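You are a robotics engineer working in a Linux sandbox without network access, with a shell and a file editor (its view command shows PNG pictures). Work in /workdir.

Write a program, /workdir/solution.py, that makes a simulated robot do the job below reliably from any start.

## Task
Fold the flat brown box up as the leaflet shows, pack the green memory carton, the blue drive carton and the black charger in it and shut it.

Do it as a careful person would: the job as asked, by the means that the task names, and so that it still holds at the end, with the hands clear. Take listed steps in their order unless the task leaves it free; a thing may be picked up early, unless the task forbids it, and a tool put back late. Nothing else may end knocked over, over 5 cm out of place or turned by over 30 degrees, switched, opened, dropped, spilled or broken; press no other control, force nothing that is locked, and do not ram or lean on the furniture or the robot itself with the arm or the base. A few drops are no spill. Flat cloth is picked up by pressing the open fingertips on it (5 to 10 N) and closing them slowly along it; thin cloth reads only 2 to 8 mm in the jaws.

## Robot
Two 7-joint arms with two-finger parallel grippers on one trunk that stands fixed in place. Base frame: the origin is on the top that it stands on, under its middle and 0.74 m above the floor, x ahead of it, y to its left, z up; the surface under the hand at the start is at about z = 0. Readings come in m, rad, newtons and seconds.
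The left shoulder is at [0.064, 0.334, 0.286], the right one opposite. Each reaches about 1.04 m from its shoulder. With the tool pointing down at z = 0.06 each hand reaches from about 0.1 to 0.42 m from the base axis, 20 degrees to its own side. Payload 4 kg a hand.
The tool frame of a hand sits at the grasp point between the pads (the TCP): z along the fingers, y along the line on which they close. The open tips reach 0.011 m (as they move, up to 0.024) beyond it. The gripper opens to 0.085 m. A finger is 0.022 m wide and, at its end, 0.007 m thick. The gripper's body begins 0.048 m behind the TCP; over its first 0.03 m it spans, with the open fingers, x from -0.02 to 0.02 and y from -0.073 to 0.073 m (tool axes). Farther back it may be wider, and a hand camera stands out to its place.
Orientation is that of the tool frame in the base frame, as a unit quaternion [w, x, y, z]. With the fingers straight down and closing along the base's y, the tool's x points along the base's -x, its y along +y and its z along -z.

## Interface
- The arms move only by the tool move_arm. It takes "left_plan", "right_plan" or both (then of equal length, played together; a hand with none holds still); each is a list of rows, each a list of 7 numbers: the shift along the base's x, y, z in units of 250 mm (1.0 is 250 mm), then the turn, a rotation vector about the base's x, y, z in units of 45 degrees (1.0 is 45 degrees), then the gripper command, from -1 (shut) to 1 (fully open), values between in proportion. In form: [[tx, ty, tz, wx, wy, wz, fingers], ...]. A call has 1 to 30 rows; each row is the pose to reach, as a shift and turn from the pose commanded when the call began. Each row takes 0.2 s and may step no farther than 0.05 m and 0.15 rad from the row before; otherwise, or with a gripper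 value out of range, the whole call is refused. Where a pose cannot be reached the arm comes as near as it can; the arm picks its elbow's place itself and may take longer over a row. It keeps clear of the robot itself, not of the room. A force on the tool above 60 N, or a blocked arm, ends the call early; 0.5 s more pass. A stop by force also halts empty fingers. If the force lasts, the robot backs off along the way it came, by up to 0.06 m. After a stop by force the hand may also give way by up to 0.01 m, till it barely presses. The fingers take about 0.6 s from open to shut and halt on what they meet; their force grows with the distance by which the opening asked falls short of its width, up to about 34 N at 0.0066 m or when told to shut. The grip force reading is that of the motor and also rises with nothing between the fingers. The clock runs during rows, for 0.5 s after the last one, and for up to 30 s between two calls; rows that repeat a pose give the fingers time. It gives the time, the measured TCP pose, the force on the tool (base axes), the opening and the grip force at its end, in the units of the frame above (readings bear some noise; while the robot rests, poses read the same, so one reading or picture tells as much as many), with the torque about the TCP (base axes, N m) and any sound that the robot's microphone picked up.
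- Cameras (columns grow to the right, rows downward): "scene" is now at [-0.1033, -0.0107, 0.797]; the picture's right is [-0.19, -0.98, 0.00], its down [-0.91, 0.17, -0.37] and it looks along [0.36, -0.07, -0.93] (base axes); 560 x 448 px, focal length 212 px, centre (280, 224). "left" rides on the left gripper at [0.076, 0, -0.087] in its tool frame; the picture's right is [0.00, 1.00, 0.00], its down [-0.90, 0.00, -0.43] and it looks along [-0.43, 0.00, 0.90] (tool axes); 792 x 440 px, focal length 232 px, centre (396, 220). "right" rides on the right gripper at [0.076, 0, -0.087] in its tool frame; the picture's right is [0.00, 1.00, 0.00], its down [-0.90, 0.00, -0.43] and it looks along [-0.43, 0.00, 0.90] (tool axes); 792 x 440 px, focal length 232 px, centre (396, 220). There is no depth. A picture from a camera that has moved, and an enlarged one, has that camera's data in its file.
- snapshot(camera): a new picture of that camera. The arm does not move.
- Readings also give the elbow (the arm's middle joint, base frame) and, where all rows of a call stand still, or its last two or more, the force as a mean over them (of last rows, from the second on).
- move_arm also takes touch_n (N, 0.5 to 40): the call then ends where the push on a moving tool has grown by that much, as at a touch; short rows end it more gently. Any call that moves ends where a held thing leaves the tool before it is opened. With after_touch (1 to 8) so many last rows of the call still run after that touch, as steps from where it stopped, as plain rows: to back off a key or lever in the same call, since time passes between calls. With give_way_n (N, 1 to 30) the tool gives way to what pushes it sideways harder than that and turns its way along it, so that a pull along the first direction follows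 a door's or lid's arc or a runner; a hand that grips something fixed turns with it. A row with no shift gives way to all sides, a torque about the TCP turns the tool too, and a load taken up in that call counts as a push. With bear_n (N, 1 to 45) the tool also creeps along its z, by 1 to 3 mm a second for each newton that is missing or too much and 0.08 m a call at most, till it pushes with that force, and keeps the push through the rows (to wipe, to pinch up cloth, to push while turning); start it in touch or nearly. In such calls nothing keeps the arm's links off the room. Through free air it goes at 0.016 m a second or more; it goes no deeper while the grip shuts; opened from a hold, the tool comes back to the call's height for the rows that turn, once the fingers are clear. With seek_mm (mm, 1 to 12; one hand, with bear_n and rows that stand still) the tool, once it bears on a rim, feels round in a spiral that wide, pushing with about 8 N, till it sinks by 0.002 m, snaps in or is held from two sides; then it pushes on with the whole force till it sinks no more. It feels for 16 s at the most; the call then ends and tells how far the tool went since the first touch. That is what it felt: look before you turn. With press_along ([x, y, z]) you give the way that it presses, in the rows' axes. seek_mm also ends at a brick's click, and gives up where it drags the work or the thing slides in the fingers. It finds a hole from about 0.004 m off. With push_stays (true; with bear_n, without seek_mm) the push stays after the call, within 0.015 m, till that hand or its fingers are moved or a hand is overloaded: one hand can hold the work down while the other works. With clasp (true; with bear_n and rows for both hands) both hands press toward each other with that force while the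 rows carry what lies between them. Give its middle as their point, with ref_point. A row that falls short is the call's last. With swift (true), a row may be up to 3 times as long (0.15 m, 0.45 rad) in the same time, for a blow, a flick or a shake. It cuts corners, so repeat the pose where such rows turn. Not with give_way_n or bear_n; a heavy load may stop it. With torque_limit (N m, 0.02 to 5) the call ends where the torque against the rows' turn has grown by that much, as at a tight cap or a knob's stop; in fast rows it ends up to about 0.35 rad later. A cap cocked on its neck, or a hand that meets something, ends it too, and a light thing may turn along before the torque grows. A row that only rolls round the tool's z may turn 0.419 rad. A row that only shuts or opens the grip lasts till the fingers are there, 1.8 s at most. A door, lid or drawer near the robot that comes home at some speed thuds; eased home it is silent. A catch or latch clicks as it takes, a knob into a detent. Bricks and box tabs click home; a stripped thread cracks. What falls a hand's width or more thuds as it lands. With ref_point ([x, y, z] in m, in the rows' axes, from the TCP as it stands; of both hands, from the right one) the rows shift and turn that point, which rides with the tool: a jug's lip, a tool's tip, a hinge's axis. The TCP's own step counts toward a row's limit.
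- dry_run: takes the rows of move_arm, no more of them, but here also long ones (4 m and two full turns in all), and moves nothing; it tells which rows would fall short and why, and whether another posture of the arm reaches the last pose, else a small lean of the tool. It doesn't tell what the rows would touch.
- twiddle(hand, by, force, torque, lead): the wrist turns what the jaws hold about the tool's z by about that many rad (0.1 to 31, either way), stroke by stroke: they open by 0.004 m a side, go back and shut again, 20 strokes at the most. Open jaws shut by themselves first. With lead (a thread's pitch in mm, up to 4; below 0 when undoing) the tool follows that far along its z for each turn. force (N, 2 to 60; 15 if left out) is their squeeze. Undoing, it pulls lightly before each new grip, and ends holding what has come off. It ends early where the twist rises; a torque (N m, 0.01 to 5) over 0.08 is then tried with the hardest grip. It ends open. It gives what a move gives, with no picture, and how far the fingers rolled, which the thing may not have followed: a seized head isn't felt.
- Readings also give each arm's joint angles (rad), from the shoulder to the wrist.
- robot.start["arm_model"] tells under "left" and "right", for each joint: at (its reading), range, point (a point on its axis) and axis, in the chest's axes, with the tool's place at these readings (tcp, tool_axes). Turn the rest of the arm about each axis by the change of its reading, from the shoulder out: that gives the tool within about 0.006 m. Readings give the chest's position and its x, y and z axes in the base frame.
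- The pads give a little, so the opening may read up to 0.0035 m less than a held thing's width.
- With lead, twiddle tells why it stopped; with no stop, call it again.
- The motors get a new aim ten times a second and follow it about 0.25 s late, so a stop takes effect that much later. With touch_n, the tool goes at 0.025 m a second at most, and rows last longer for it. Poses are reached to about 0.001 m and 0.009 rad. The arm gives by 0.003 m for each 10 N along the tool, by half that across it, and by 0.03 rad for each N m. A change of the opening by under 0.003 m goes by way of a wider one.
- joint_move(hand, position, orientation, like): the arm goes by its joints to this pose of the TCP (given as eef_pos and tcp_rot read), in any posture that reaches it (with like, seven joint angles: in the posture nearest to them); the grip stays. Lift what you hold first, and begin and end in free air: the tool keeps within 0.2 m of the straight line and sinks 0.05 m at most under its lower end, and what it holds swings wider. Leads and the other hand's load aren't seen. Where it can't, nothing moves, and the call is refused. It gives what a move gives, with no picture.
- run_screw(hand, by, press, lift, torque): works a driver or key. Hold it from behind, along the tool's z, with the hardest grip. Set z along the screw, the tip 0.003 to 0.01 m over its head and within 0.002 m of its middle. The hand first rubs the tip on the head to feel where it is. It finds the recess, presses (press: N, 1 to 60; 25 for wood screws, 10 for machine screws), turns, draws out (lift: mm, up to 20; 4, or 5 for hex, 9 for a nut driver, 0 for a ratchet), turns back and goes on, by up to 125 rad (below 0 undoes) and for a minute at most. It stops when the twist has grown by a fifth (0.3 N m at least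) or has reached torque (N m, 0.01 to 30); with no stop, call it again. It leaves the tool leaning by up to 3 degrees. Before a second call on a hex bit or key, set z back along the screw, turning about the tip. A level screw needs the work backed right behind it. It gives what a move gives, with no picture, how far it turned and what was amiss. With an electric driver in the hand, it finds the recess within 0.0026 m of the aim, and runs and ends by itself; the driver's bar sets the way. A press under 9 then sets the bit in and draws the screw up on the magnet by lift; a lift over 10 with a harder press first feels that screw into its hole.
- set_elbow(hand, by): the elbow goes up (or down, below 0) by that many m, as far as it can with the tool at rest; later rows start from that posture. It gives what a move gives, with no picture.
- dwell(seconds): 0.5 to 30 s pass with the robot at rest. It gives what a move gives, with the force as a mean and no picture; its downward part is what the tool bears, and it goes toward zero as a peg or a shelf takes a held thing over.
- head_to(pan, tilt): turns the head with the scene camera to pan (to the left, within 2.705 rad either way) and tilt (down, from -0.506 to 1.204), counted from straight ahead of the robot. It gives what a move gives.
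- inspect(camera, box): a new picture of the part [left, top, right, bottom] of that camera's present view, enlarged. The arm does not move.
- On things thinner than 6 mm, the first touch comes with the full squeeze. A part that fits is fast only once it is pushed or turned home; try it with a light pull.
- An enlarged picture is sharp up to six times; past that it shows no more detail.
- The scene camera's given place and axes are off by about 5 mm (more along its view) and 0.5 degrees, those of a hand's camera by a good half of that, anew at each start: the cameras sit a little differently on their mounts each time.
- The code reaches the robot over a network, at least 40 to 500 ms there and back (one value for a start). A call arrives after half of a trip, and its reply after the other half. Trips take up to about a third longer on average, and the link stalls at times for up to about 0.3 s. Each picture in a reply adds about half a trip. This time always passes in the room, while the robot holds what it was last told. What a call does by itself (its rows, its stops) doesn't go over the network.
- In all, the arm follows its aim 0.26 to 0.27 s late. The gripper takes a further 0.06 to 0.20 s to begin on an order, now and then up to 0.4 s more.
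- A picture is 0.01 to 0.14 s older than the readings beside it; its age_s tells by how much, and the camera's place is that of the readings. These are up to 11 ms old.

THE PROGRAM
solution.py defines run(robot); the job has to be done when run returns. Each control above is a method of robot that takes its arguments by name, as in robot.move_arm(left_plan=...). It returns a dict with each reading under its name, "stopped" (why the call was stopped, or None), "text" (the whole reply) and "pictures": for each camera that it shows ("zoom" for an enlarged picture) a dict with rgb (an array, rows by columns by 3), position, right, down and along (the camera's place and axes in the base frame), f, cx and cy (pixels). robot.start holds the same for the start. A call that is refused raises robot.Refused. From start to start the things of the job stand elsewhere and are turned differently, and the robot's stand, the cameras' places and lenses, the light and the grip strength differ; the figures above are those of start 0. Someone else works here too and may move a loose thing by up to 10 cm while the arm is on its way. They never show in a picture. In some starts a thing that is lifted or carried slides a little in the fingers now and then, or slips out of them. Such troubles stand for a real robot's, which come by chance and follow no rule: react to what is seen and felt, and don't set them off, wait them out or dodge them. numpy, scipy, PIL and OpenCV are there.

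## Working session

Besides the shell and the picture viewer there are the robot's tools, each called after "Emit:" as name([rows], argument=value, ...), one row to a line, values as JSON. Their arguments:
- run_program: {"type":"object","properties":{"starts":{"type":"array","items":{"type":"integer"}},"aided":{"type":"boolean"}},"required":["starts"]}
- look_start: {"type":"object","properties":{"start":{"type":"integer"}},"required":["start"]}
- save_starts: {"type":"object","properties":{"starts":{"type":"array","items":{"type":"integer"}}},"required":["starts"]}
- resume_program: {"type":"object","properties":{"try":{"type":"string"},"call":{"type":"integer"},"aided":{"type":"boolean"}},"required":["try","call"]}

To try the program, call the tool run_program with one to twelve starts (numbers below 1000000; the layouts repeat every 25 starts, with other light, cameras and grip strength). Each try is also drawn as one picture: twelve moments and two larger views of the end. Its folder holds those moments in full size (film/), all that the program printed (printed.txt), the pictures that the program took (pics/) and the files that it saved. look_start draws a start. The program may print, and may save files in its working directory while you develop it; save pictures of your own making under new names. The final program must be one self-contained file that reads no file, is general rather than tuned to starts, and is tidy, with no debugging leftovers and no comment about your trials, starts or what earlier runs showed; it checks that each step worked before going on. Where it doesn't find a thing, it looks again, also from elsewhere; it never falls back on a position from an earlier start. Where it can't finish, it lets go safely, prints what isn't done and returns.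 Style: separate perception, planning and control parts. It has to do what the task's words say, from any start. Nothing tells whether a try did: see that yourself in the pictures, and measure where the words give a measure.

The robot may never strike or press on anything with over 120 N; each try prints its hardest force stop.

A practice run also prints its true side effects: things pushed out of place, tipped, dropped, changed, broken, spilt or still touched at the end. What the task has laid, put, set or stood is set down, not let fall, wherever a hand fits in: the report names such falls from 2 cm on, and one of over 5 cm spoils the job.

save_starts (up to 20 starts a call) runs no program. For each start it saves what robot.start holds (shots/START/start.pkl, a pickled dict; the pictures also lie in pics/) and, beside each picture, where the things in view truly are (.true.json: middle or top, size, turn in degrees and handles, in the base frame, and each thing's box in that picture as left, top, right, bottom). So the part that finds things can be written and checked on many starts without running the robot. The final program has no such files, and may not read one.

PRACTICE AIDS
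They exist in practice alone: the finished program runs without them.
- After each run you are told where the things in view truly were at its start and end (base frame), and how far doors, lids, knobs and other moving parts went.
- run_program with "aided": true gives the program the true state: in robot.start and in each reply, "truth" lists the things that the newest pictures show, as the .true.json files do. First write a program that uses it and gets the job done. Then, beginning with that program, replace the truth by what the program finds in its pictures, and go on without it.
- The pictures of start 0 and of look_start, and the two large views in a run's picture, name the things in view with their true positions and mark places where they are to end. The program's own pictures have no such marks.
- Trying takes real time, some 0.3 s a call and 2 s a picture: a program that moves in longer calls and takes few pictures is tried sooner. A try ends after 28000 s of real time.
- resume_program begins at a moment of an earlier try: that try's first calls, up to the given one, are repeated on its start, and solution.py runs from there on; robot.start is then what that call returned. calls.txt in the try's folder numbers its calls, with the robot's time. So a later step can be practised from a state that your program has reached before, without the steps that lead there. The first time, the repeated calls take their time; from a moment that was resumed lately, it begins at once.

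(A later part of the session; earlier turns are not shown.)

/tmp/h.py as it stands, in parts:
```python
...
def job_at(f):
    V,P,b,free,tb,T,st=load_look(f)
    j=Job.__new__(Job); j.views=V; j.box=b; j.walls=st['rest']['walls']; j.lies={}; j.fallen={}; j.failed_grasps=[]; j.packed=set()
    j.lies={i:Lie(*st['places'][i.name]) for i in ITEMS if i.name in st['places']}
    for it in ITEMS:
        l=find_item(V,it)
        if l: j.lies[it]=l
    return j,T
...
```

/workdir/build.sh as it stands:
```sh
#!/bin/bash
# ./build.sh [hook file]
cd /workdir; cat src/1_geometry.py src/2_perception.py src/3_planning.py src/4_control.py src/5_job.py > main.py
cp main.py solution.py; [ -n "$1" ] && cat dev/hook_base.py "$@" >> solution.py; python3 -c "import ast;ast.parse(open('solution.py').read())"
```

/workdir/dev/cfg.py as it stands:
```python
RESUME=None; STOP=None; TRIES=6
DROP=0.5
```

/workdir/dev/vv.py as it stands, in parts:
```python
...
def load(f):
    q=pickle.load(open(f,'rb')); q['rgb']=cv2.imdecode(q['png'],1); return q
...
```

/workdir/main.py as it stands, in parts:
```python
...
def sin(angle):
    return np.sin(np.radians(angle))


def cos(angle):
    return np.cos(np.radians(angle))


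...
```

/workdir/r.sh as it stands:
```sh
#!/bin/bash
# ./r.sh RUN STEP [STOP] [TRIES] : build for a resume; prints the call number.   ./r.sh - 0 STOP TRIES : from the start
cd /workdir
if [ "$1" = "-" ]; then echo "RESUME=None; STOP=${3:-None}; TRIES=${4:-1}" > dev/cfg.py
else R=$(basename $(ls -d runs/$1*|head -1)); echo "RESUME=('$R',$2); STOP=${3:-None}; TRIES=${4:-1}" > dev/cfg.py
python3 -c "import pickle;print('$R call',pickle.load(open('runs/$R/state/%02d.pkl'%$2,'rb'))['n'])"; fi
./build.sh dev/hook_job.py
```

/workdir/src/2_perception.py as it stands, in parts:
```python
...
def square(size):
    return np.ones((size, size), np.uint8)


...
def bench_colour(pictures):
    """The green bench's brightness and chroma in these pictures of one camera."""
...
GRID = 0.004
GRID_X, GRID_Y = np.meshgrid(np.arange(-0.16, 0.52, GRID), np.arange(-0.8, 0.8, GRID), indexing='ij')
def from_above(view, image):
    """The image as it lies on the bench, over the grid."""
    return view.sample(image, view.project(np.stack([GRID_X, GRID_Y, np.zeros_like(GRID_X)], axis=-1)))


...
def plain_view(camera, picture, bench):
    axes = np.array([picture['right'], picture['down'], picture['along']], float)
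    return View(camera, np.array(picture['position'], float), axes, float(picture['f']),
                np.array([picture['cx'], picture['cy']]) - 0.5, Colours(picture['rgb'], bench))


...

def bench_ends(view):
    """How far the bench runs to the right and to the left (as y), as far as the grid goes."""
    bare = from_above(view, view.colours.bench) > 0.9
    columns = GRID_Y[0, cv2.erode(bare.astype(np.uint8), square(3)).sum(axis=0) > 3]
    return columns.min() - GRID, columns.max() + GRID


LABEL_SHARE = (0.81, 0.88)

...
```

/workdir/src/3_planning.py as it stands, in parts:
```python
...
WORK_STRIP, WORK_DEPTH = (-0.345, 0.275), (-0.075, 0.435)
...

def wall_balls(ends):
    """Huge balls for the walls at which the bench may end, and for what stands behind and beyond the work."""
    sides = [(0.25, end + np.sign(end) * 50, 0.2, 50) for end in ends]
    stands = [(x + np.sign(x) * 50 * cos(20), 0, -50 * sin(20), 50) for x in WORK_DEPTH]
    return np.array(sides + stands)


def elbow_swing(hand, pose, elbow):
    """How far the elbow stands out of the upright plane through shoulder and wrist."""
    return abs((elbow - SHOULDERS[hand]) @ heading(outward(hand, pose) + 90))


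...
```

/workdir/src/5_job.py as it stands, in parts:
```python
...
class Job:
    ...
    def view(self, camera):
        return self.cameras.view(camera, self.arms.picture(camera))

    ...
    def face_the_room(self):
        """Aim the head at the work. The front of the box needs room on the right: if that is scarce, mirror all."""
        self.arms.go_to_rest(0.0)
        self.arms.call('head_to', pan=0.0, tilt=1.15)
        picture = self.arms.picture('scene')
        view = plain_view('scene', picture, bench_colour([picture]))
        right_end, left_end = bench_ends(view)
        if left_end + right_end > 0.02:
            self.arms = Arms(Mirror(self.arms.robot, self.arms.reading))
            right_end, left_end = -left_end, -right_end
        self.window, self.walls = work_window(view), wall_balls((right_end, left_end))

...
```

View /tmp/v.png

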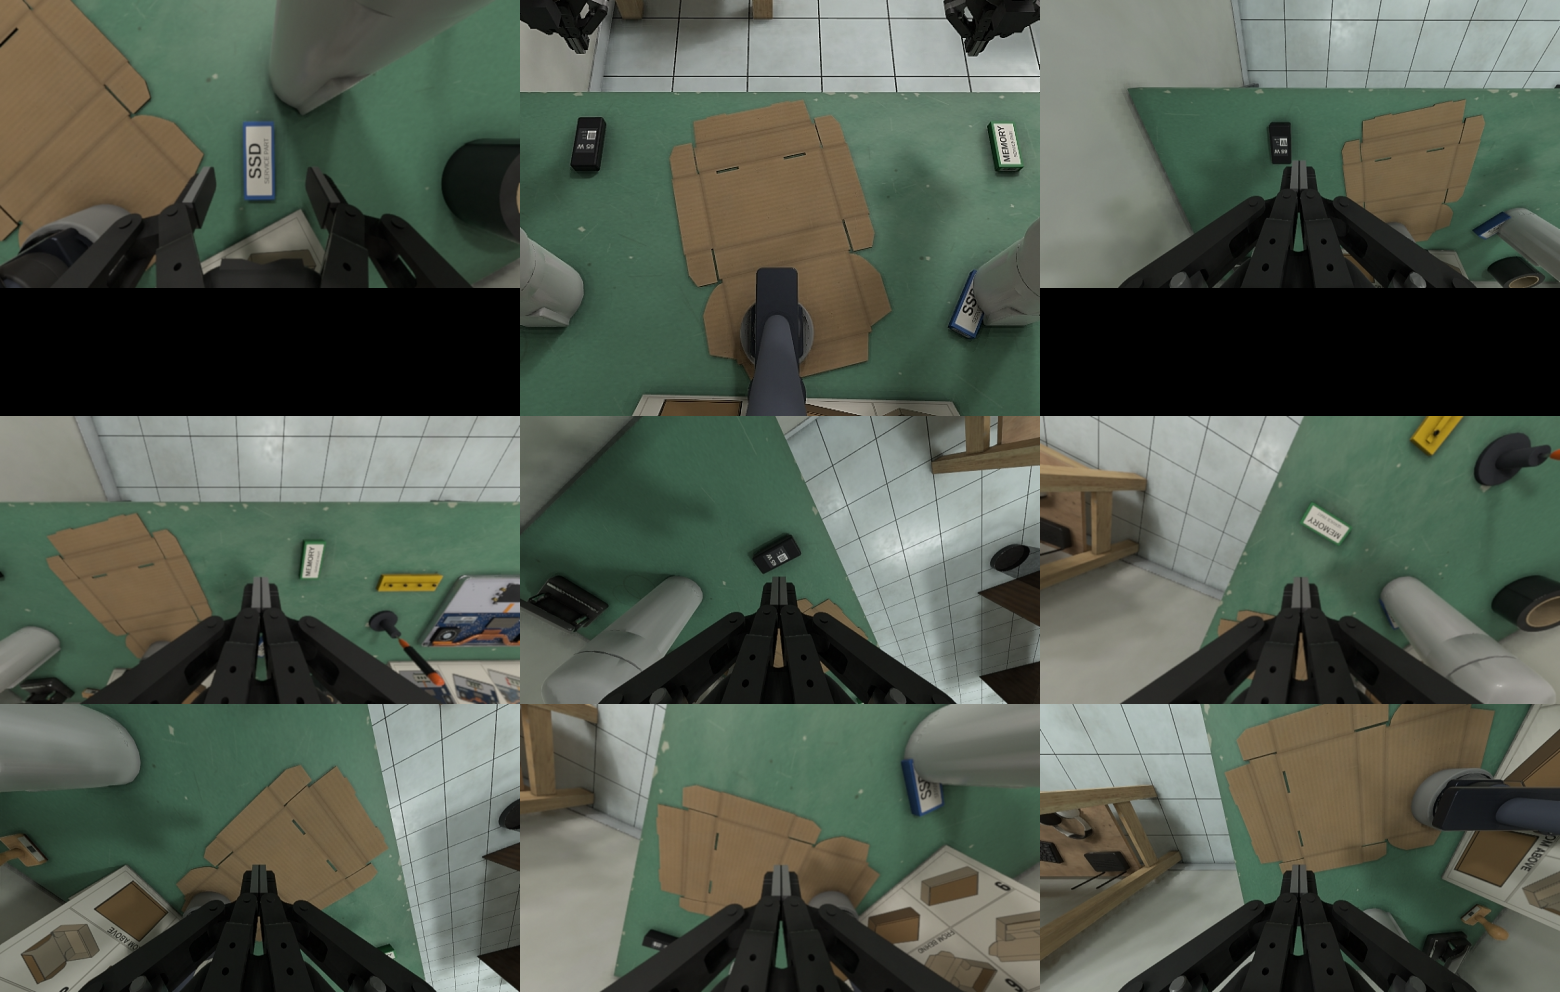

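```bash
cd /workdir; python3 - <<'E'
p='/workdir/src/2_perception.py'; s=open(p).read()
a=s.index("def bench_ends(view):"); b=s.index("LABEL_SHARE =")
s=s[:a]+'''def bench_ends(view):
    """How far the bench runs to the right and to the left (as y) and ahead (as x), as far as the grid goes."""
    bare = cv2.erode((from_above(view, view.colours.bench) > 0.9).astype(np.uint8), square(3))
    columns, rows = GRID_Y[0, bare.sum(axis=0) > 3], GRID_X[bare.sum(axis=1) > 10, 0]
    return columns.min() - GRID, columns.max() + GRID, rows.max() + GRID


'''+s[b:]
open(p,'w').write(s)
p='/workdir/src/3_planning.py'; s=open(p).read()
a=s.index("def wall_balls(ends):"); b=s.index("def elbow_swing")
s=s[:a]+'''def wall_balls(right_end, left_end, far_end):
    """Huge balls for the walls at which the bench may end, and for the leaflet, which leans away from the work.

    It stands beyond the work if the bench runs on there, and else behind the trunk.
    """
    stand = WORK_DEPTH[bool(far_end > WORK_DEPTH[1] + 0.05)]
    sides = [(0.25, end + np.sign(end) * 50, 0.2, 50) for end in (right_end, left_end)]
    return np.array(sides + [(stand + np.sign(stand) * 50 * cos(20), 0, -50 * sin(20), 50)])


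'''+s[b:]
open(p,'w').write(s)
p='/workdir/src/5_job.py'; s=open(p).read()
s=s.replace("right_end, left_end = bench_ends(view)","right_end, left_end, far_end = bench_ends(view)").replace("wall_balls((right_end, left_end))","wall_balls(right_end, left_end, far_end)")
open(p,'w').write(s)
E
./build.sh; cat > /tmp/i.py <<'E'
import sys; sys.path.insert(0,'/workdir/dev')
from looks import *
for d in sorted(glob.glob('runs/06[0234]_*')):
    f=sorted(glob.glob(d+'/v/*.pkl'))[0]; p=vv.load(f); v=plain_view('scene',p,bench_colour([p])); print(d[5:],np.round(bench_ends(v),2),end=' | ')
print()
for s in range(25):
    p=pickle.load(open('shots/%d/start.pkl'%s,'rb'))['pictures']['scene']; v=plain_view('scene',p,bench_colour([p])); print(s,round(bench_ends(v)[2],3),end=' | ')
E
python3 /tmp/i.py
sed -i "s/j.walls=st\['rest'\]\['walls'\]/w=st['rest']['walls']; j.walls=wall_balls(w[0,1]+50,w[1,1]-50,0.52 if st['mir'] else 0.4)/" /tmp/h.py; python3 /tmp/h.py | grep -v "^{"
```

```text
060_start1 [-0.44  0.8   0.52] | 060_start20 [-0.54  0.8   0.52] | 060_start3 [-0.78  0.58  0.4 ] | 060_start7 [-0.8   0.74  0.36] | 062_start102 [-0.8   0.73  0.35] | 062_start104 [-0.78  0.58  0.4 ] | 062_start105 [-0.64  0.79  0.52] | 062_start106 [-0.8   0.58  0.4 ] | 062_start108 [-0.73  0.8   0.52] | 062_start109 [-0.8   0.72  0.36] | 062_start20 [-0.54  0.8   0.52] | 062_start3 [-0.78  0.58  0.4 ] | 063_start102 [-0.8   0.73  0.35] | 063_start110 [-0.8   0.59  0.41] | 063_start111 [-0.62  0.8   0.52] | 063_start112 [-0.74  0.6   0.41] | 063_start113 [-0.8   0.73  0.35] | 063_start114 [-0.8   0.59  0.4 ] | 063_start115 [-0.8   0.58  0.41] | 063_start116 [-0.8   0.59  0.4 ] | 063_start117 [-0.72  0.64  0.36] | 063_start118 [-0.62  0.8   0.52] | 064_start102 [-0.8   0.73  0.35] | 064_start112 [-0.74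  0.6   0.41] | 064_start114 [-0.8   0.59  0.4 ] | 064_start116 [-0.8   0.59  0.4 ] | 064_start117 [-0.72  0.64  0.36] | 064_start119 [-0.8   0.62  0.35] | 064_start121 [-0.8   0.58  0.4 ] | 064_start122 [-0.8   0.6   0.42] | 064_start123 [-0.8   0.59  0.4 ] | 064_start124 [-0.8   0.64  0.35] | 
0 0.52 | 1 0.52 | 2 0.344 | 3 0.396 | 4 0.4 | 5 0.52 | 6 0.404 | 7 0.356 | 8 0.52 | 9 0.356 | 10 0.412 | 11 0.52 | 12 0.42 | 13 0.36 | 14 0.404 | 15 0.412 | 16 0.42 | 17 0.356 | 18 0.52 | 19 0.352 | 20 0.52 | 21 0.404 | 22 0.396 | 23 0.4 | 24 0.352 | runs/064_start117/v/0028.look Lie(x=np.float64(0.1580469207763672), y=np.float64(-0.29962921142578125), yaw=np.float64(20.77695655822754), floor=0.0, pitch=0.0, roll=0.0) [-50.724  50.636]
15 -24 -1 -40 0 [-194, 30]
16 -24 -1 -44 0 [-195, 21]
17 -24 1 -36 8 [-193, -8]
runs/064_start123/v/0041.look Lie(x=np.float64(0.10245271301269532), y=np.float64(-0.22771894836425782), yaw=np.float64(70.12488555908203), floor=0.0, pitch=0.0, roll=0.0) [-50.804  50.588]
23 -24 -1 -40 0 [-128, 31]
11 0 1 -44 0 [-130, 0]
21 -24 -1 -44 0 [-129, 21]
runs/064_start116/v/0065.look Lie(x=np.float64(0.078641357421875), y=np.float64(-0.24212928771972655), yaw=np.float64(89.66851806640625), floor=0.0, pitch=0.0, roll=0.0) [-50.804  50.592]
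14 -24 -1 -40 0 [-117, 31]
15 -24 -1 -44 0 [-125, 21]
2 0 1 -44 0 [-116, -2]
```

```bash
cd /workdir; ./r.sh - 0 None 6; echo "DROP=0.5" >> dev/cfg.py
```

```text
(no output)
```

Emit:
run_program(starts=[114,116,117,121,123,124,101,105], aided=true)

```text
start 114: the program ran to its end; ended at 852 s after 430 calls; force stops 0; side effects: none; picture: runs/065_start114/film.png
truly, at the start (base frame, m): flat brown box middle [0.272, -0.079, 0.002], turned 107.0 degrees; green memory carton middle [0.312, -0.386, 0.009], turned -157.0 degrees; flat brown box inside top [0.271, -0.079, 0.003], turned 107.0 degrees; blue drive carton middle [0.193, -0.363, 0.009], turned -112.0 degrees; black charger middle [0.165, 0.221, 0.012], turned -81.0 degrees; flat brown box inner wall middle [0.407, -0.038, 0.002], turned to -0.0 degrees (shut 90.0, open 0.0); flat brown box wall top middle [0.383, -0.045, 0.002], turned to -0.0 degrees (shut 90.0, open 0.0); flat brown box front wall middle [0.358, -0.053, 0.002], turned to -0.0 degrees (shut 90.0, open 0.0); flat brown box left front ear middle [0.396, -0.171, 0.002], turned to -0.0 degrees (shut 90.0, open 0.0); screw rack middle [0.24, -0.605, 0.007], turned 90.0 degrees; small screwdriver middle [0.12, -0.589, 0.076], turned 90.0 degrees; flat brown box right front ear middle [0.324, 0.067, 0.002], turned to -0.0 degrees (shut 90.0, open 0.0); flat brown box left side middle [0.309, -0.198, 0.002], turned to 0.0 degrees (shut 90.0, open 0.0)
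truly, at the end (base frame, m): flat brown box inside top [0.255, -0.118, 0.003], turned 1.0 degrees; flat brown box wall top middle [0.256, -0.183, 0.047], turned to 89.1 degrees (shut 90.0, open 0.0); flat brown box front wall middle [0.256, -0.186, 0.024], turned to 89.3 degrees (shut 90.0, open 0.0); flat brown box inner wall middle [0.256, -0.179, 0.025], turned to 90.0 degrees (shut 90.0, open 0.0); flat brown box lid flap middle [0.256, -0.174, 0.027], turned to 86.1 degrees (shut 90.0, open 0.0); flat brown box right lid wing middle [0.352, -0.114, 0.029], turned to 92.0 degrees (shut 90.0, open 0.0); flat brown box right side middle [0.357, -0.118, 0.024], turned to 90.0 degrees (shut 90.0, open 0.0); flat brown box lid middle [0.255, -0.112, 0.046], turned to 93.5 degrees (shut 90.0, open 0.0); flat brown box back wall middle [0.254, -0.052, 0.024], turned to 87.2 degrees (shut 90.0, open 0.0); flat brown box left lid wing middle [0.159, -0.116, 0.029], turned to 92.1 degrees (shut 90.0, open 0.0); flat brown box left side middle [0.153, -0.12, 0.024], turned to 89.5 degrees (shut 90.0, open 0.0); screw rack middle [0.24, -0.605, 0.007], turned 90.0 degrees; small screwdriver middle [0.12, -0.589, 0.076], turned 90.0 degrees; screwdriver stand middle [0.12, -0.59, 0.023], turned 90.0 degrees
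truly, parts that move: flat brown box inner wall turns from 90 (shut) to 0 (open) degrees: -0 at the start, -6.2 to 109 on the way, 90 at the end; flat brown box wall top turns from 90 (shut) to 0 (open) degrees: -0 at the start, -0 to 99 on the way, 89.1 at the end; flat brown box front wall turns from 90 (shut) to 0 (open) degrees: -0 at the start, -0.1 to 91.3 on the way, 89.3 at the end; flat brown box left front ear turns from 90 (shut) to 0 (open) degrees: -0 at the start, -4.1 to 147.7 on the way, 89.6 at the end; flat brown box right front ear turns from 90 (shut) to 0 (open) degrees: -0 at the start, -6.5 to 146.7 on the way, 89.6 at the end; flat brown box left side turns from 90 (shut) to 0 (open) degrees: 0 at the start, 0 to 136.4 on the way, 89.5 at the end; flat brown box left back ear turns from 90 (shut) to 0 (open) degrees: 0 at the start, -4.1 to 151.3 on the way, 89.4 at the end; flat brown box left lid wing turns from 90 (shut) to 0 (open) degrees: 0 at the start, 0 to 156.4 on the way, 92.1 at the end
DONE t851 r835 {'iw': 90.0, 'bw': 87.2, 'l': 93.5, 'lf': 86.1}

start 116: the program ran to its end; ended at 761 s after 406 calls; force stops 0; side effects: none; picture: runs/065_start116/film.png
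truly, at the start (base frame, m): flat brown box middle [0.248, -0.078, 0.002], turned 62.0 degrees; green memory carton middle [0.166, -0.291, 0.009], turned -49.0 degrees; flat brown box inside top [0.247, -0.077, 0.003], turned 62.0 degrees; blue drive carton middle [0.009, -0.194, 0.009], turned -44.0 degrees; black charger middle [0.197, 0.227, 0.012], turned 13.0 degrees; flat brown box right front ear middle [0.387, -0.011, 0.002], turned to -0.0 degrees (shut 90.0, open 0.0); flat brown box inner wall middle [0.373, -0.143, 0.002], turned to -0.0 degrees (shut 90.0, open 0.0); flat brown box wall top middle [0.35, -0.131, 0.002], turned to -0.0 degrees (shut 90.0, open 0.0); flat brown box right side middle [0.306, 0.032, 0.002], turned to 0.0 degrees (shut 90.0, open 0.0); flat brown box front wall middle [0.327, -0.119, 0.002], turned to -0.0 degrees (shut 90.0, open 0.0); flat brown box left front ear middle [0.272, -0.231, 0.002], turned to -0.0 degrees (shut 90.0, open 0.0); flat brown box right back ear middle [0.227, 0.073, 0.002], turned to 0.0 degrees (shut 90.0, open 0.0)
truly, at the end (base frame, m): flat brown box middle [0.253, -0.121, 0.002], turned -1.0 degrees; green memory carton middle [0.198, -0.12, 0.012], turned 1.0 degrees; flat brown box inside top [0.253, -0.119, 0.003], turned -1.0 degrees; blue drive carton middle [0.254, -0.118, 0.012], turned 179.0 degrees; black charger middle [0.322, 0.108, 0.012], turned 82.0 degrees; flat brown box wall top middle [0.252, -0.184, 0.047], turned to 90.0 degrees (shut 90.0, open 0.0); flat brown box front wall middle [0.252, -0.188, 0.024], turned to 89.4 degrees (shut 90.0, open 0.0); flat brown box inner wall middle [0.252, -0.18, 0.024], turned to 89.1 degrees (shut 90.0, open 0.0); flat brown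 box right side middle [0.354, -0.122, 0.024], turned to 90.2 degrees (shut 90.0, open 0.0); flat brown box lid flap middle [0.255, 0.065, 0.132], turned to 65.9 degrees (shut 90.0, open 0.0); flat brown box right back ear middle [0.329, -0.057, 0.024], turned to 86.7 degrees (shut 90.0, open 0.0); flat brown box right lid wing middle [0.351, 0.015, 0.087], turned to 88.6 degrees (shut 90.0, open 0.0); flat brown box lid middle [0.254, 0.025, 0.073], turned to 0.5 degrees (shut 90.0, open 0.0); flat brown box left side middle [0.151, -0.12, 0.024], turned to 89.2 degrees (shut 90.0, open 0.0); flat brown box back wall middle [0.253, -0.037, 0.017], turned to 41.8 degrees (shut 90.0, open 0.0); flat brown box left back ear middle [0.177, -0.056, 0.024], turned to 87.7 degrees (shut 90.0, open 0.0)
truly, parts that move: flat brown box right front ear turns from 90 (shut) to 0 (open) degrees: -0 at the start, -7.2 to 145.3 on the way, 89.6 at the end; flat brown box inner wall turns from 90 (shut) to 0 (open) degrees: -0 at the start, -6.4 to 108.5 on the way, 89.1 at the end; flat brown box wall top turns from 90 (shut) to 0 (open) degrees: -0 at the start, -0 to 99.1 on the way, 90 at the end; flat brown box right side turns from 90 (shut) to 0 (open) degrees: 0 at the start, 0 to 137.9 on the way, 90.2 at the end; flat brown box front wall turns from 90 (shut) to 0 (open) degrees: -0 at the start, -0.1 to 92 on the way, 89.4 at the end; flat brown box left front ear turns from 90 (shut) to 0 (open) degrees: -0 at the start, -2.6 to 147.1 on the way, 89.6 at the end; flat brown box right back ear turns from 90 (shut) to 0 (open) degrees: 0 at the start, -7.1 to 149.7 on the way, 86.7 at the end; flat brown box left side turns from 90 (shut) to 0 (open) degrees: 0 at the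 start, 0 to 135.7 on the way, 89.2 at the end
pack the black charger: a move was stopped: stopped in row 16 (left hand): the held thing left the tool; the commanded pose is now the measured one
pack the black charger: no way to reach the black charger
pack the black charger: no way to reach the black charger
pack the black charger: no way to reach the black charger
pack the black charger: no way to reach the black charger
pack the black charger: no way to reach the black charger
FAILED at 18

start 117: the program ran to its end; ended at 1093 s after 486 calls; force stops 0; side effects: none; picture: runs/065_start117/film.png
truly, at the start (base frame, m): flat brown box middle [0.207, 0.038, 0.002], turned 69.0 degrees; green memory carton middle [0.157, -0.302, 0.009], turned -159.0 degrees; flat brown box inside top [0.205, 0.039, 0.003], turned 69.0 degrees; blue drive carton middle [0.088, -0.147, 0.009], turned -3.0 degrees; black charger middle [0.227, 0.266, 0.012], turned -150.0 degrees; flat brown box right front ear middle [0.337, 0.12, 0.002], turned to -0.0 degrees (shut 90.0, open 0.0); flat brown box inner wall middle [0.338, -0.013, 0.002], turned to -0.0 degrees (shut 90.0, open 0.0); flat brown box wall top middle [0.314, -0.004, 0.002], turned to -0.0 degrees (shut 90.0, open 0.0); flat brown box front wall middle [0.29, 0.006, 0.002], turned to -0.0 degrees (shut 90.0, open 0.0); flat brown box right side middle [0.252, 0.154, 0.002], turned to 0.0 degrees (shut 90.0, open 0.0); flat brown box right back ear middle [0.169, 0.186, 0.002], turned to 0.0 degrees (shut 90.0, open 0.0); flat brown box left front ear middle [0.247, -0.111, 0.002], turned to -0.0 degrees (shut 90.0, open 0.0); flat brown box back wall middle [0.124, 0.071, 0.002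], turned to -0.0 degrees (shut 90.0, open 0.0); flat brown box left side middle [0.161, -0.077, 0.002], turned to 0.0 degrees (shut 90.0, open 0.0)
truly, at the end (base frame, m): flat brown box middle [0.254, -0.117, 0.002], turned 2.0 degrees; flat brown box inside top [0.254, -0.116, 0.003], turned 2.0 degrees; flat brown box wall top middle [0.257, -0.181, 0.047], turned to 89.3 degrees (shut 90.0, open 0.0); flat brown box front wall middle [0.257, -0.184, 0.024], turned to 89.3 degrees (shut 90.0, open 0.0); flat brown box inner wall middle [0.256, -0.177, 0.025], turned to 89.8 degrees (shut 90.0, open 0.0); flat brown box lid flap middle [0.256, -0.173, 0.022], turned to 86.4 degrees (shut 90.0, open 0.0); flat brown box right side middle [0.355, -0.113, 0.024], turned to 89.9 degrees (shut 90.0, open 0.0); flat brown box right lid wing middle [0.351, -0.11, 0.026], turned to 87.9 degrees (shut 90.0, open 0.0); flat brown box lid middle [0.254, -0.112, 0.043], turned to 93.6 degrees (shut 90.0, open 0.0); flat brown box back wall middle [0.251, -0.051, 0.024], turned to 89.3 degrees (shut 90.0, open 0.0); flat brown box left lid wing middle [0.156, -0.118, 0.026], turned to 87.6 degrees (shut 90.0, open 0.0); flat brown box left side middle [0.152, -0.122, 0.024], turned to 89.5 degrees (shut 90.0, open 0.0); screw rack middle [0.19, -0.555, 0.007], turned 90.0 degrees; small screwdriver middle [0.07, -0.539, 0.076], turned 90.0 degrees; screwdriver stand middle [0.07, -0.54, 0.023], turned 90.0 degrees
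truly, parts that move: flat brown box right front ear turns from 90 (shut) to 0 (open) degrees: -0 at the start, -6.9 to 145 on the way, 89.6 at the end; flat brown box inner wall turns from 90 (shut) to 0 (open) degrees: -0 at the start, -6.6 to 106.8 on the way, 89.8 at the end; flat brown box wall top turns from 90 (shut) to 0 (open) degrees: -0 at the start, -0 to 99 on the way, 89.3 at the end; flat brown box front wall turns from 90 (shut) to 0 (open) degrees: -0 at the start, -0.1 to 92.4 on the way, 89.3 at the end; flat brown box right side turns from 90 (shut) to 0 (open) degrees: 0 at the start, 0 to 137.8 on the way, 89.9 at the end; flat brown box right back ear turns from 90 (shut) to 0 (open) degrees: 0 at the start, -6.9 to 150.2 on the way, 89.5 at the end; flat brown box left front ear turns from 90 (shut) to 0 (open) degrees: -0 at the start, -7.2 to 142.1 on the way, 89.6 at the end; flat brown box back wall turns from 90 (shut) to 0 (open) degrees: -0 at the start, -0.4 to 90.6 on the way, 89.3 at the end
raise the front wall: the edge of the card did not go into the jaws
DROP green [ -1. -80.  94.] -> [ -4. -87.  40.] -13.0 47 #388
pack the green memory carton: forced
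pack the green memory carton: the green memory carton does not lie as it did
DONE t1092 r981 {'iw': 89.8, 'bw': 89.3, 'l': 93.6, 'lf': 86.4}

start 121: the program ran to its end; ended at 970 s after 505 calls; force stops 0; side effects: none; picture: runs/065_start121/film.png
truly, at the start (base frame, m): flat brown box middle [0.226, -0.075, 0.002], turned 86.0 degrees; green memory carton middle [0.286, -0.289, 0.009], turned 174.0 degrees; flat brown box inside top [0.224, -0.075, 0.003], turned 86.0 degrees; blue drive carton middle [0.186, -0.314, 0.009], turned 177.0 degrees; black charger middle [0.243, 0.182, 0.012], turned -90.0 degrees; flat brown box right front ear middle [0.326, 0.042, 0.002], turned to -0.0 degrees (shut 90.0, open 0.0); flat brown box inner wall middle [0.366, -0.085, 0.002], turned to 0.0 degrees (shut 90.0, open 0.0); flat brown box wall top middle [0.341, -0.083, 0.002], turned to -0.0 degrees (shut 90.0, open 0.0); flat brown box front wall middle [0.315, -0.081, 0.002], turned to -0.0 degrees (shut 90.0, open 0.0); flat brown box right side middle [0.235, 0.049, 0.002], turned to 0.0 degrees (shut 90.0, open 0.0); flat brown box left front ear middle [0.309, -0.205, 0.002], turned to -0.0 degrees (shut 90.0, open 0.0); flat brown box right back ear middle [0.146, 0.055, 0.002], turned to 0.0 degrees (shut 90.0, open 0.0); flat brown box back wall middle [0.137, -0.069, 0.002], turned to -0.0 degrees (shut 90.0, open 0.0); flat brown box left side middle [0.217, -0.199, 0.002], turned to 0.0 degrees (shut 90.0, open 0.0); flat brown box left back ear middle [0.129, -0.192, 0.002], turned to 0.0 degrees (shut 90.0, open 0.0); flat brown box right lid wing middle [0.058, 0.051, 0.002], turned to 0.0 degrees (shut 90.0, open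 0.0)
truly, at the end (base frame, m): flat brown box middle [0.255, -0.121, 0.002], turned 1.0 degrees; flat brown box inside top [0.255, -0.119, 0.003], turned 1.0 degrees; flat brown box wall top middle [0.256, -0.184, 0.047], turned to 87.9 degrees (shut 90.0, open 0.0); flat brown box front wall middle [0.256, -0.187, 0.024], turned to 89.3 degrees (shut 90.0, open 0.0); flat brown box lid flap middle [0.256, -0.176, 0.028], turned to 86.5 degrees (shut 90.0, open 0.0); flat brown box inner wall middle [0.256, -0.18, 0.025], turned to 91.2 degrees (shut 90.0, open 0.0); flat brown box right lid wing middle [0.351, -0.114, 0.03], turned to 90.4 degrees (shut 90.0, open 0.0); flat brown box right side middle [0.356, -0.119, 0.024], turned to 90.1 degrees (shut 90.0, open 0.0); flat brown box lid middle [0.255, -0.113, 0.046], turned to 93.0 degrees (shut 90.0, open 0.0); flat brown box back wall middle [0.253, -0.053, 0.024], turned to 87.2 degrees (shut 90.0, open 0.0); flat brown box left lid wing middle [0.158, -0.118, 0.03], turned to 90.6 degrees (shut 90.0, open 0.0); flat brown box left side middle [0.153, -0.123, 0.024], turned to 89.5 degrees (shut 90.0, open 0.0); screw rack middle [0.24, -0.605, 0.007], turned 90.0 degrees; small screwdriver middle [0.12, -0.589, 0.076], turned 90.0 degrees; screwdriver stand middle [0.12, -0.59, 0.023], turned 90.0 degrees
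truly, parts that move: flat brown box right front ear turns from 90 (shut) to 0 (open) degrees: -0 at the start, -3.7 to 145.9 on the way, 89.6 at the end; flat brown box inner wall turns from 90 (shut) to 0 (open) degrees: 0 at the start, -6.4 to 109.3 on the way, 91.2 at the end; flat brown box wall top turns from 90 (shut) to 0 (open) degrees: -0 at the start, -0 to 96.2 on the way, 87.9 at the end; flat brown box front wall turns from 90 (shut) to 0 (open) degrees: -0 at the start, -0.1 to 96.1 on the way, 89.3 at the end; flat brown box right side turns from 90 (shut) to 0 (open) degrees: 0 at the start, 0 to 136.2 on the way, 90.1 at the end; flat brown box left front ear turns from 90 (shut) to 0 (open) degrees: -0 at the start, -5.9 to 149.5 on the way, 89.6 at the end; flat brown box right back ear turns from 90 (shut) to 0 (open) degrees: 0 at the start, -3.7 to 149.5 on the way, 89.4 at the end; flat brown box back wall turns from 90 (shut) to 0 (open) degrees: -0 at the start, -0.2 to 90.6 on the way, 87.2 at the end
roll the inner wall over and latch it: the inner wall has slipped up between the fingers
DROP black [ 53. 131. 207.] -> [ 55. 126.  15.] -148.0 0 #432
pack the black charger: forced
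DONE t970 r938 {'iw': 91.2, 'bw': 87.2, 'l': 93.0, 'lf': 86.5}

start 123: the program ran to its end; ended at 1000 s after 447 calls; force stops 0; side effects: none; picture: runs/065_start123/film.png
truly, at the start (base frame, m): flat brown box middle [0.21, -0.06, 0.002], turned 79.0 degrees; green memory carton middle [0.32, -0.363, 0.009], turned 100.0 degrees; flat brown box inside top [0.209, -0.06, 0.003], turned 79.0 degrees; blue drive carton middle [0.106, -0.227, 0.009], turned -110.0 degrees; black charger middle [0.153, 0.234, 0.012], turned 75.0 degrees; flat brown box right front ear middle [0.325, 0.043, 0.002], turned to -0.0 degrees (shut 90.0, open 0.0); flat brown box inner wall middle [0.348, -0.088, 0.002], turned to 0.0 degrees (shut 90.0, open 0.0); flat brown box wall top middle [0.323, -0.083, 0.002], turned to -0.0 degrees (shut 90.0, open 0.0); flat brown box front wall middle [0.298, -0.078, 0.002], turned to -0.0 degrees (shut 90.0, open 0.0); flat brown box right side middle [0.235, 0.062, 0.002], turned to 0.0 degrees (shut 90.0, open 0.0); flat brown box left front ear middle [0.276, -0.2, 0.002], turned to -0.0 degrees (shut 90.0, open 0.0); flat brown box right back ear middle [0.148, 0.079, 0.002], turned to 0.0 degrees (shut 90.0, open 0.0); flat brown box back wall middle [0.123, -0.042, 0.002], turned to -0.0 degrees (shut 90.0, open 0.0); flat brown box left side middle [0.186, -0.182, 0.002], turned to 0.0 degrees (shut 90.0, open 0.0); screw rack middle [0.24, -0.605, 0.007], turned 90.0 degrees; flat brown box right lid wing middle [0.06, 0.086, 0.002], turned to 0.0 degrees (shut 90.0, open 0.0)
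truly, at the end (base frame, m): flat brown box inside top [0.251, -0.117, 0.003], turned 1.0 degrees; flat brown box wall top middle [0.252, -0.183, 0.047], turned to 88.2 degrees (shut 90.0, open 0.0); flat brown box front wall middle [0.252, -0.186, 0.024], turned to 89.3 degrees (shut 90.0, open 0.0); flat brown box inner wall middle [0.252, -0.179, 0.025], turned to 90.9 degrees (shut 90.0, open 0.0); flat brown box lid flap middle [0.252, -0.174, 0.027], turned to 86.0 degrees (shut 90.0, open 0.0); flat brown box right lid wing middle [0.348, -0.113, 0.029], turned to 90.2 degrees (shut 90.0, open 0.0); flat brown box right side middle [0.352, -0.117, 0.024], turned to 90.0 degrees (shut 90.0, open 0.0); flat brown box lid middle [0.251, -0.112, 0.046], turned to 93.5 degrees (shut 90.0, open 0.0); flat brown box back wall middle [0.25, -0.051, 0.024], turned to 87.2 degrees (shut 90.0, open 0.0); flat brown box left lid wing middle [0.154, -0.116, 0.029], turned to 90.8 degrees (shut 90.0, open 0.0); flat brown box left side middle [0.149, -0.121, 0.024], turned to 89.5 degrees (shut 90.0, open 0.0); screw rack middle [0.24, -0.605, 0.007], turned 90.0 degrees; small screwdriver middle [0.12, -0.589, 0.076], turned 90.0 degrees; screwdriver stand middle [0.12, -0.59, 0.023], turned 90.0 degrees
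truly, parts that move: flat brown box right front ear turns from 90 (shut) to 0 (open) degrees: -0 at the start, -4.5 to 146.7 on the way, 89.6 at the end; flat brown box inner wall turns from 90 (shut) to 0 (open) degrees: 0 at the start, -6.5 to 110.5 on the way, 90.9 at the end; flat brown box wall top turns from 90 (shut) to 0 (open) degrees: -0 at the start, -0 to 98.3 on the way, 88.2 at the end; flat brown box front wall turns from 90 (shut) to 0 (open) degrees: -0 at the start, -0.1 to 91.2 on the way, 89.3 at the end; flat brown box right side turns from 90 (shut) to 0 (open) degrees: 0 at the start, 0 to 136.6 on the way, 90 at the end; flat brown box left front ear turns from 90 (shut) to 0 (open) degrees: -0 at the start, -4 to 148.3 on the way, 89.6 at the end; flat brown box right back ear turns from 90 (shut) to 0 (open) degrees: 0 at the start, -4.4 to 152.4 on the way, 89.4 at the end; flat brown box back wall turns from 90 (shut) to 0 (open) degrees: -0 at the start, -0.2 to 90.6 on the way, 87.2 at the end
pack the black charger: the black charger does not lie in its place
DONE t998 r891 {'iw': 90.9, 'bw': 87.2, 'l': 93.5, 'lf': 86.0}

start 124: the program ran to its end; ended at 1254 s after 541 calls; force stops 0; side effects: none; picture: runs/065_start124/film.png
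truly, at the start (base frame, m): flat brown box middle [0.23, -0.005, 0.002], turned 66.0 degrees; green memory carton middle [0.208, -0.256, 0.009], turned -42.0 degrees; flat brown box inside top [0.228, -0.005, 0.003], turned 66.0 degrees; blue drive carton middle [0.041, -0.156, 0.009], turned -31.0 degrees; black charger middle [0.178, 0.257, 0.012], turned -73.0 degrees; flat brown box right front ear middle [0.364, 0.072, 0.002], turned to -0.0 degrees (shut 90.0, open 0.0); flat brown box right side middle [0.28, 0.109, 0.002], turned to 0.0 degrees (shut 90.0, open 0.0); flat brown box inner wall middle [0.359, -0.062, 0.002], turned to -0.0 degrees (shut 90.0, open 0.0); flat brown box wall top middle [0.335, -0.051, 0.002], turned to -0.0 degrees (shut 90.0, open 0.0); flat brown box front wall middle [0.312, -0.041, 0.002], turned to -0.0 degrees (shut 90.0, open 0.0); flat brown box left front ear middle [0.264, -0.156, 0.002], turned to -0.0 degrees (shut 90.0, open 0.0); flat brown box right back ear middle [0.198, 0.144, 0.002], turned to 0.0 degrees (shut 90.0, open 0.0); flat brown box back wall middle [0.148, 0.031, 0.002], turned to -0.0 degrees (shut 90.0, open 0.0); flat brown box left side middle [0.18, -0.119, 0.002], turned to 0.0 degrees (shut 90.0, open 0.0); flat brown box right lid wing middle [0.114, 0.17, 0.002], turned to 0.0 degrees (shut 90.0, open 0.0); screw rack middle [0.19, -0.555, 0.007], turned 90.0 degrees
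truly, at the end (base frame, m): flat brown box middle [0.257, -0.102, 0.002], turned 2.0 degrees; flat brown box inside top [0.257, -0.101, 0.003], turned 2.0 degrees; flat brown box wall top middle [0.259, -0.166, 0.047], turned to 89.1 degrees (shut 90.0, open 0.0); flat brown box front wall middle [0.259, -0.169, 0.024], turned to 89.3 degrees (shut 90.0, open 0.0); flat brown box inner wall middle [0.259, -0.162, 0.025], turned to 90.0 degrees (shut 90.0, open 0.0); flat brown box lid flap middle [0.259, -0.158, 0.022], turned to 85.6 degrees (shut 90.0, open 0.0); flat brown box right side middle [0.358, -0.098, 0.024], turned to 90.2 degrees (shut 90.0, open 0.0); flat brown box right lid wing middle [0.354, -0.094, 0.026], turned to 87.7 degrees (shut 90.0, open 0.0); flat brown box lid middle [0.256, -0.096, 0.043], turned to 94.3 degrees (shut 90.0, open 0.0); flat brown box back wall middle [0.254, -0.035, 0.024], turned to 88.8 degrees (shut 90.0, open 0.0); flat brown box left lid wing middle [0.16, -0.102, 0.026], turned to 92.5 degrees (shut 90.0, open 0.0); flat brown box left side middle [0.155, -0.107, 0.024], turned to 89.6 degrees (shut 90.0, open 0.0); screw rack middle [0.19, -0.555, 0.007], turned 90.0 degrees; small screwdriver middle [0.07, -0.539, 0.076], turned 90.0 degrees; screwdriver stand middle [0.07, -0.54, 0.023], turned 90.0 degrees
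truly, parts that move: flat brown box right front ear turns from 90 (shut) to 0 (open) degrees: -0 at the start, -3.2 to 147.5 on the way, 89.6 at the end; flat brown box right side turns from 90 (shut) to 0 (open) degrees: 0 at the start, 0 to 136 on the way, 90.2 at the end; flat brown box inner wall turns from 90 (shut) to 0 (open) degrees: -0 at the start, -6.5 to 109.6 on the way, 90 at the end; flat brown box wall top turns from 90 (shut) to 0 (open) degrees: -0 at the start, -0 to 98.4 on the way, 89.1 at the end; flat brown box front wall turns from 90 (shut) to 0 (open) degrees: -0 at the start, -0.1 to 94.8 on the way, 89.3 at the end; flat brown box left front ear turns from 90 (shut) to 0 (open) degrees: -0 at the start, -0.8 to 146.5 on the way, 89.6 at the end; flat brown box right back ear turns from 90 (shut) to 0 (open) degrees: 0 at the start, -3.1 to 148.4 on the way, 89.5 at the end; flat brown box back wall turns from 90 (shut) to 0 (open) degrees: -0 at the start, -0 to 90.6 on the way, 88.8 at the end
roll the inner wall over and latch it: a move was stopped: stopped in row 1 (right hand): the held thing left the tool; the commanded pose is now the measured one
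pack the green memory carton: the fingers came down on something by the green memory carton
DROP black [ 43. 181. 210.] -> [ 46. 184.  15.] -149.0 0 #434
pack the black charger: forced
pack the black charger: the fingers came down on something by the green memory carton
pack the black charger: a move was stopped: stopped in row 16 (right hand): the held thing left the tool; the commanded pose is now the measured one
DONE t1252 r1182 {'iw': 90.0, 'bw': 88.8, 'l': 94.3, 'lf': 85.6}

start 101: the program ran to its end; ended at 916 s after 442 calls; force stops 0; side effects: none; picture: runs/065_start101/film.png
truly, at the start (base frame, m): flat brown box middle [0.088, 0.159, 0.002], turned -88.0 degrees; green memory carton middle [0.188, 0.557, 0.009], turned 48.0 degrees; flat brown box inside top [0.089, 0.159, 0.003], turned -88.0 degrees; blue drive carton middle [0.221, 0.392, 0.009], turned -35.0 degrees; black charger middle [0.221, -0.043, 0.012], turned -50.0 degrees; leaflet middle [0.527, 0.172, 0.133], turned -89.0 degrees; flat brown box right lid wing middle [0.268, 0.052, 0.002], turned to 0.0 degrees (shut 90.0, open 0.0); flat brown box lid flap middle [0.34, 0.169, 0.002], turned to 0.0 degrees (shut 90.0, open 0.0); duct tape middle [0.53, 0.61, 0.024], turned -90.0 degrees; flat brown box lid middle [0.261, 0.166, 0.002], turned to -0.0 degrees (shut 90.0, open 0.0); flat brown box right back ear middle [0.181, 0.039, 0.002], turned to 0.0 degrees (shut 90.0, open 0.0); flat brown box back wall middle [0.177, 0.163, 0.002], turned to -0.0 degrees (shut 90.0, open 0.0); rubber stamp middle [0.56, -0.15, 0.039], turned -110.0 degrees; flat brown box left lid wing middle [0.259, 0.28, 0.002], turned to 0.0 degrees (shut 90.0, open 0.0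); flat brown box right side middle [0.092, 0.035, 0.002], turned to 0.0 degrees (shut 90.0, open 0.0); small screwdriver middle [0.231, 0.739, 0.076], turned -90.0 degrees
truly, at the end (base frame, m): flat brown box middle [0.253, 0.125, 0.002], turned 179.0 degrees; flat brown box inside top [0.253, 0.123, 0.003], turned 179.0 degrees; flat brown box wall top middle [0.255, 0.188, 0.047], turned to 88.5 degrees (shut 90.0, open 0.0); hole punch lever middle [0.52, -0.292, 0.058], turned to -0.0 degrees (shut 0.0, open 16.0); flat brown box front wall middle [0.255, 0.191, 0.024], turned to 89.3 degrees (shut 90.0, open 0.0); leaflet middle [0.527, 0.172, 0.133], turned -89.0 degrees; flat brown box inner wall middle [0.254, 0.184, 0.025], turned to 90.6 degrees (shut 90.0, open 0.0); flat brown box lid flap middle [0.254, 0.181, 0.022], turned to 86.5 degrees (shut 90.0, open 0.0); flat brown box left side middle [0.355, 0.123, 0.024], turned to 89.7 degrees (shut 90.0, open 0.0); flat brown box left lid wing middle [0.35, 0.119, 0.026], turned to 91.4 degrees (shut 90.0, open 0.0); flat brown box lid middle [0.253, 0.119, 0.043], turned to 93.5 degrees (shut 90.0, open 0.0); hole punch middle [0.53, -0.29, 0.019], turned -82.0 degrees; rubber stamp middle [0.56, -0.15, 0.039], turned -110.0 degrees; flat brown box back wall middle [0.252, 0.058, 0.024], turned to 89.5 degrees (shut 90.0, open 0.0); flat brown box right lid wing middle [0.157, 0.123, 0.026], turned to 91.4 degrees (shut 90.0, open 0.0); flat brown box right side middle [0.152, 0.126, 0.024], turned to 89.5 degrees (shut 90.0, open 0.0)
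truly, parts that move: flat brown box right lid wing turns from 90 (shut) to 0 (open) degrees: 0 at the start, 0 to 155.2 on the way, 91.4 at the end; flat brown box lid flap turns from 90 (shut) to 0 (open) degrees: 0 at the start, 0 to 111.9 on the way, 86.5 at the end; flat brown box lid turns from 90 (shut) to 0 (open) degrees: -0 at the start, -0.2 to 93.5 on the way, 93.5 at the end; flat brown box right back ear turns from 90 (shut) to 0 (open) degrees: 0 at the start, -3.2 to 152.7 on the way, 89.5 at the end; flat brown box back wall turns from 90 (shut) to 0 (open) degrees: -0 at the start, -0.3 to 90.6 on the way, 89.5 at the end; flat brown box left lid wing turns from 90 (shut) to 0 (open) degrees: 0 at the start, 0 to 155.4 on the way, 91.4 at the end; flat brown box right side turns from 90 (shut) to 0 (open) degrees: 0 at the start, 0 to 136 on the way, 89.5 at the end; hole punch lever turns from 0 (shut) to 16 (open) degrees: -0 at the start, -0 to -0 on the way, -0 at the end
clear the bench: the blue drive carton is not square in the fingers
DROP black [ 51. 265. 211.] -> [ 56. 263.  12.] -55.0 0 #395
pack the black charger: forced
DONE t915 r941 {'lf': 86.5, 'l': 93.5, 'bw': 89.5, 'iw': 90.6}

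start 105: the program ran to its end; ended at 211 s after 56 calls; force stops 0; side effects: none; picture: runs/065_start105/film.png
truly, at the start (base frame, m): flat brown box middle [0.161, -0.072, 0.002], turned -106.0 degrees; green memory carton middle [0.093, 0.216, 0.009], turned -78.0 degrees; flat brown box inside top [0.163, -0.072, 0.003], turned -106.0 degrees; blue drive carton middle [0.215, 0.265, 0.009], turned 70.0 degrees; black charger middle [0.239, -0.31, 0.012], turned 141.0 degrees; leaflet middle [0.534, 0.045, 0.133], turned -87.0 degrees; rubber stamp middle [0.56, -0.35, 0.039], turned -110.0 degrees; flat brown box lid flap middle [0.404, -0.143, 0.002], turned to 0.0 degrees (shut 90.0, open 0.0); flat brown box lid middle [0.327, -0.12, 0.002], turned to -0.0 degrees (shut 90.0, open 0.0); flat brown box right lid wing middle [0.298, -0.23, 0.002], turned to 0.0 degrees (shut 90.0, open 0.0); hole punch lever middle [0.52, -0.492, 0.058], turned to -0.0 degrees (shut 0.0, open 16.0); flat brown box left lid wing middle [0.362, -0.012, 0.002], turned to 0.0 degrees (shut 90.0, open 0.0); flat brown box left back ear middle [0.281, 0.022, 0.002], turned to 0.0 degrees (shut 90.0, open 0.0); hole punch middle [0.53, -0.49, 0.019], turned -82.0 degrees; flat brown box back wall middle [0.247, -0.097, 0.002], turned to -0.0 degrees (shut 90.0, open 0.0); duct tape middle [0.53, 0.41, 0.024], turned -90.0 degrees
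truly, at the end (base frame, m): flat brown box middle [0.161, -0.072, 0.002], turned -106.0 degrees; green memory carton middle [0.093, 0.216, 0.009], turned -78.0 degrees; flat brown box inside top [0.163, -0.072, 0.003], turned -106.0 degrees; blue drive carton middle [0.297, 0.376, 0.009], turned 90.0 degrees; black charger middle [0.303, -0.339, 0.012], turned 90.0 degrees; flat brown box right lid wing middle [0.298, -0.23, 0.002], turned to 0.0 degrees (shut 90.0, open 0.0); flat brown box lid flap middle [0.404, -0.143, 0.002], turned to 0.0 degrees (shut 90.0, open 0.0); flat brown box lid middle [0.327, -0.12, 0.002], turned to -0.0 degrees (shut 90.0, open 0.0); flat brown box right back ear middle [0.211, -0.216, 0.002], turned to 0.0 degrees (shut 90.0, open 0.0); rubber stamp middle [0.56, -0.35, 0.039], turned -110.0 degrees; duct tape middle [0.53, 0.41, 0.024], turned -90.0 degrees; flat brown box back wall middle [0.247, -0.097, 0.002], turned to -0.0 degrees (shut 90.0, open 0.0); leaflet middle [0.534, 0.045, 0.133], turned -87.0 degrees; hole punch lever middle [0.52, -0.492, 0.058], turned to -0.0 degrees (shut 0.0, open 16.0); small screwdriver middle [0.231, 0.539, 0.076], turned -90.0 degrees; flat brown box right side middle [0.126, -0.191, 0.002], turned to 0.0 degrees (shut 90.0, open 0.0)
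truly, parts that move: flat brown box lid flap turns from 90 (shut) to 0 (open) degrees: 0 at the start, 0 to 0 on the way, 0 at the end; flat brown box lid turns from 90 (shut) to 0 (open) degrees: -0 at the start, -0 to -0 on the way, -0 at the end; flat brown box right lid wing turns from 90 (shut) to 0 (open) degrees: 0 at the start, 0 to 0 on the way, 0 at the end; hole punch lever turns from 0 (shut) to 16 (open) degrees: -0 at the start, -0 to -0 on the way, -0 at the end; flat brown box left lid wing turns from 90 (shut) to 0 (open) degrees: 0 at the start, 0 to 0 on the way, 0 at the end; flat brown box left back ear turns from 90 (shut) to 0 (open) degrees: 0 at the start, 0 to 0 on the way, 0 at the end; flat brown box back wall turns from 90 (shut) to 0 (open) degrees: -0 at the start, -0 to -0 on the way, -0 at the end; flat brown box right back ear turns from 90 (shut) to 0 (open) degrees: 0 at the start, 0 to 0 on the way, 0 at the end
clear the bench: no way to reach the green memory carton
clear the bench: no way to reach the green memory carton
clear the bench: no way to reach the green memory carton
clear the bench: no way to reach the green memory carton
clear the bench: no way to reach the green memory carton
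clear the bench: no way to reach the green memory carton
FAILED at 2
```

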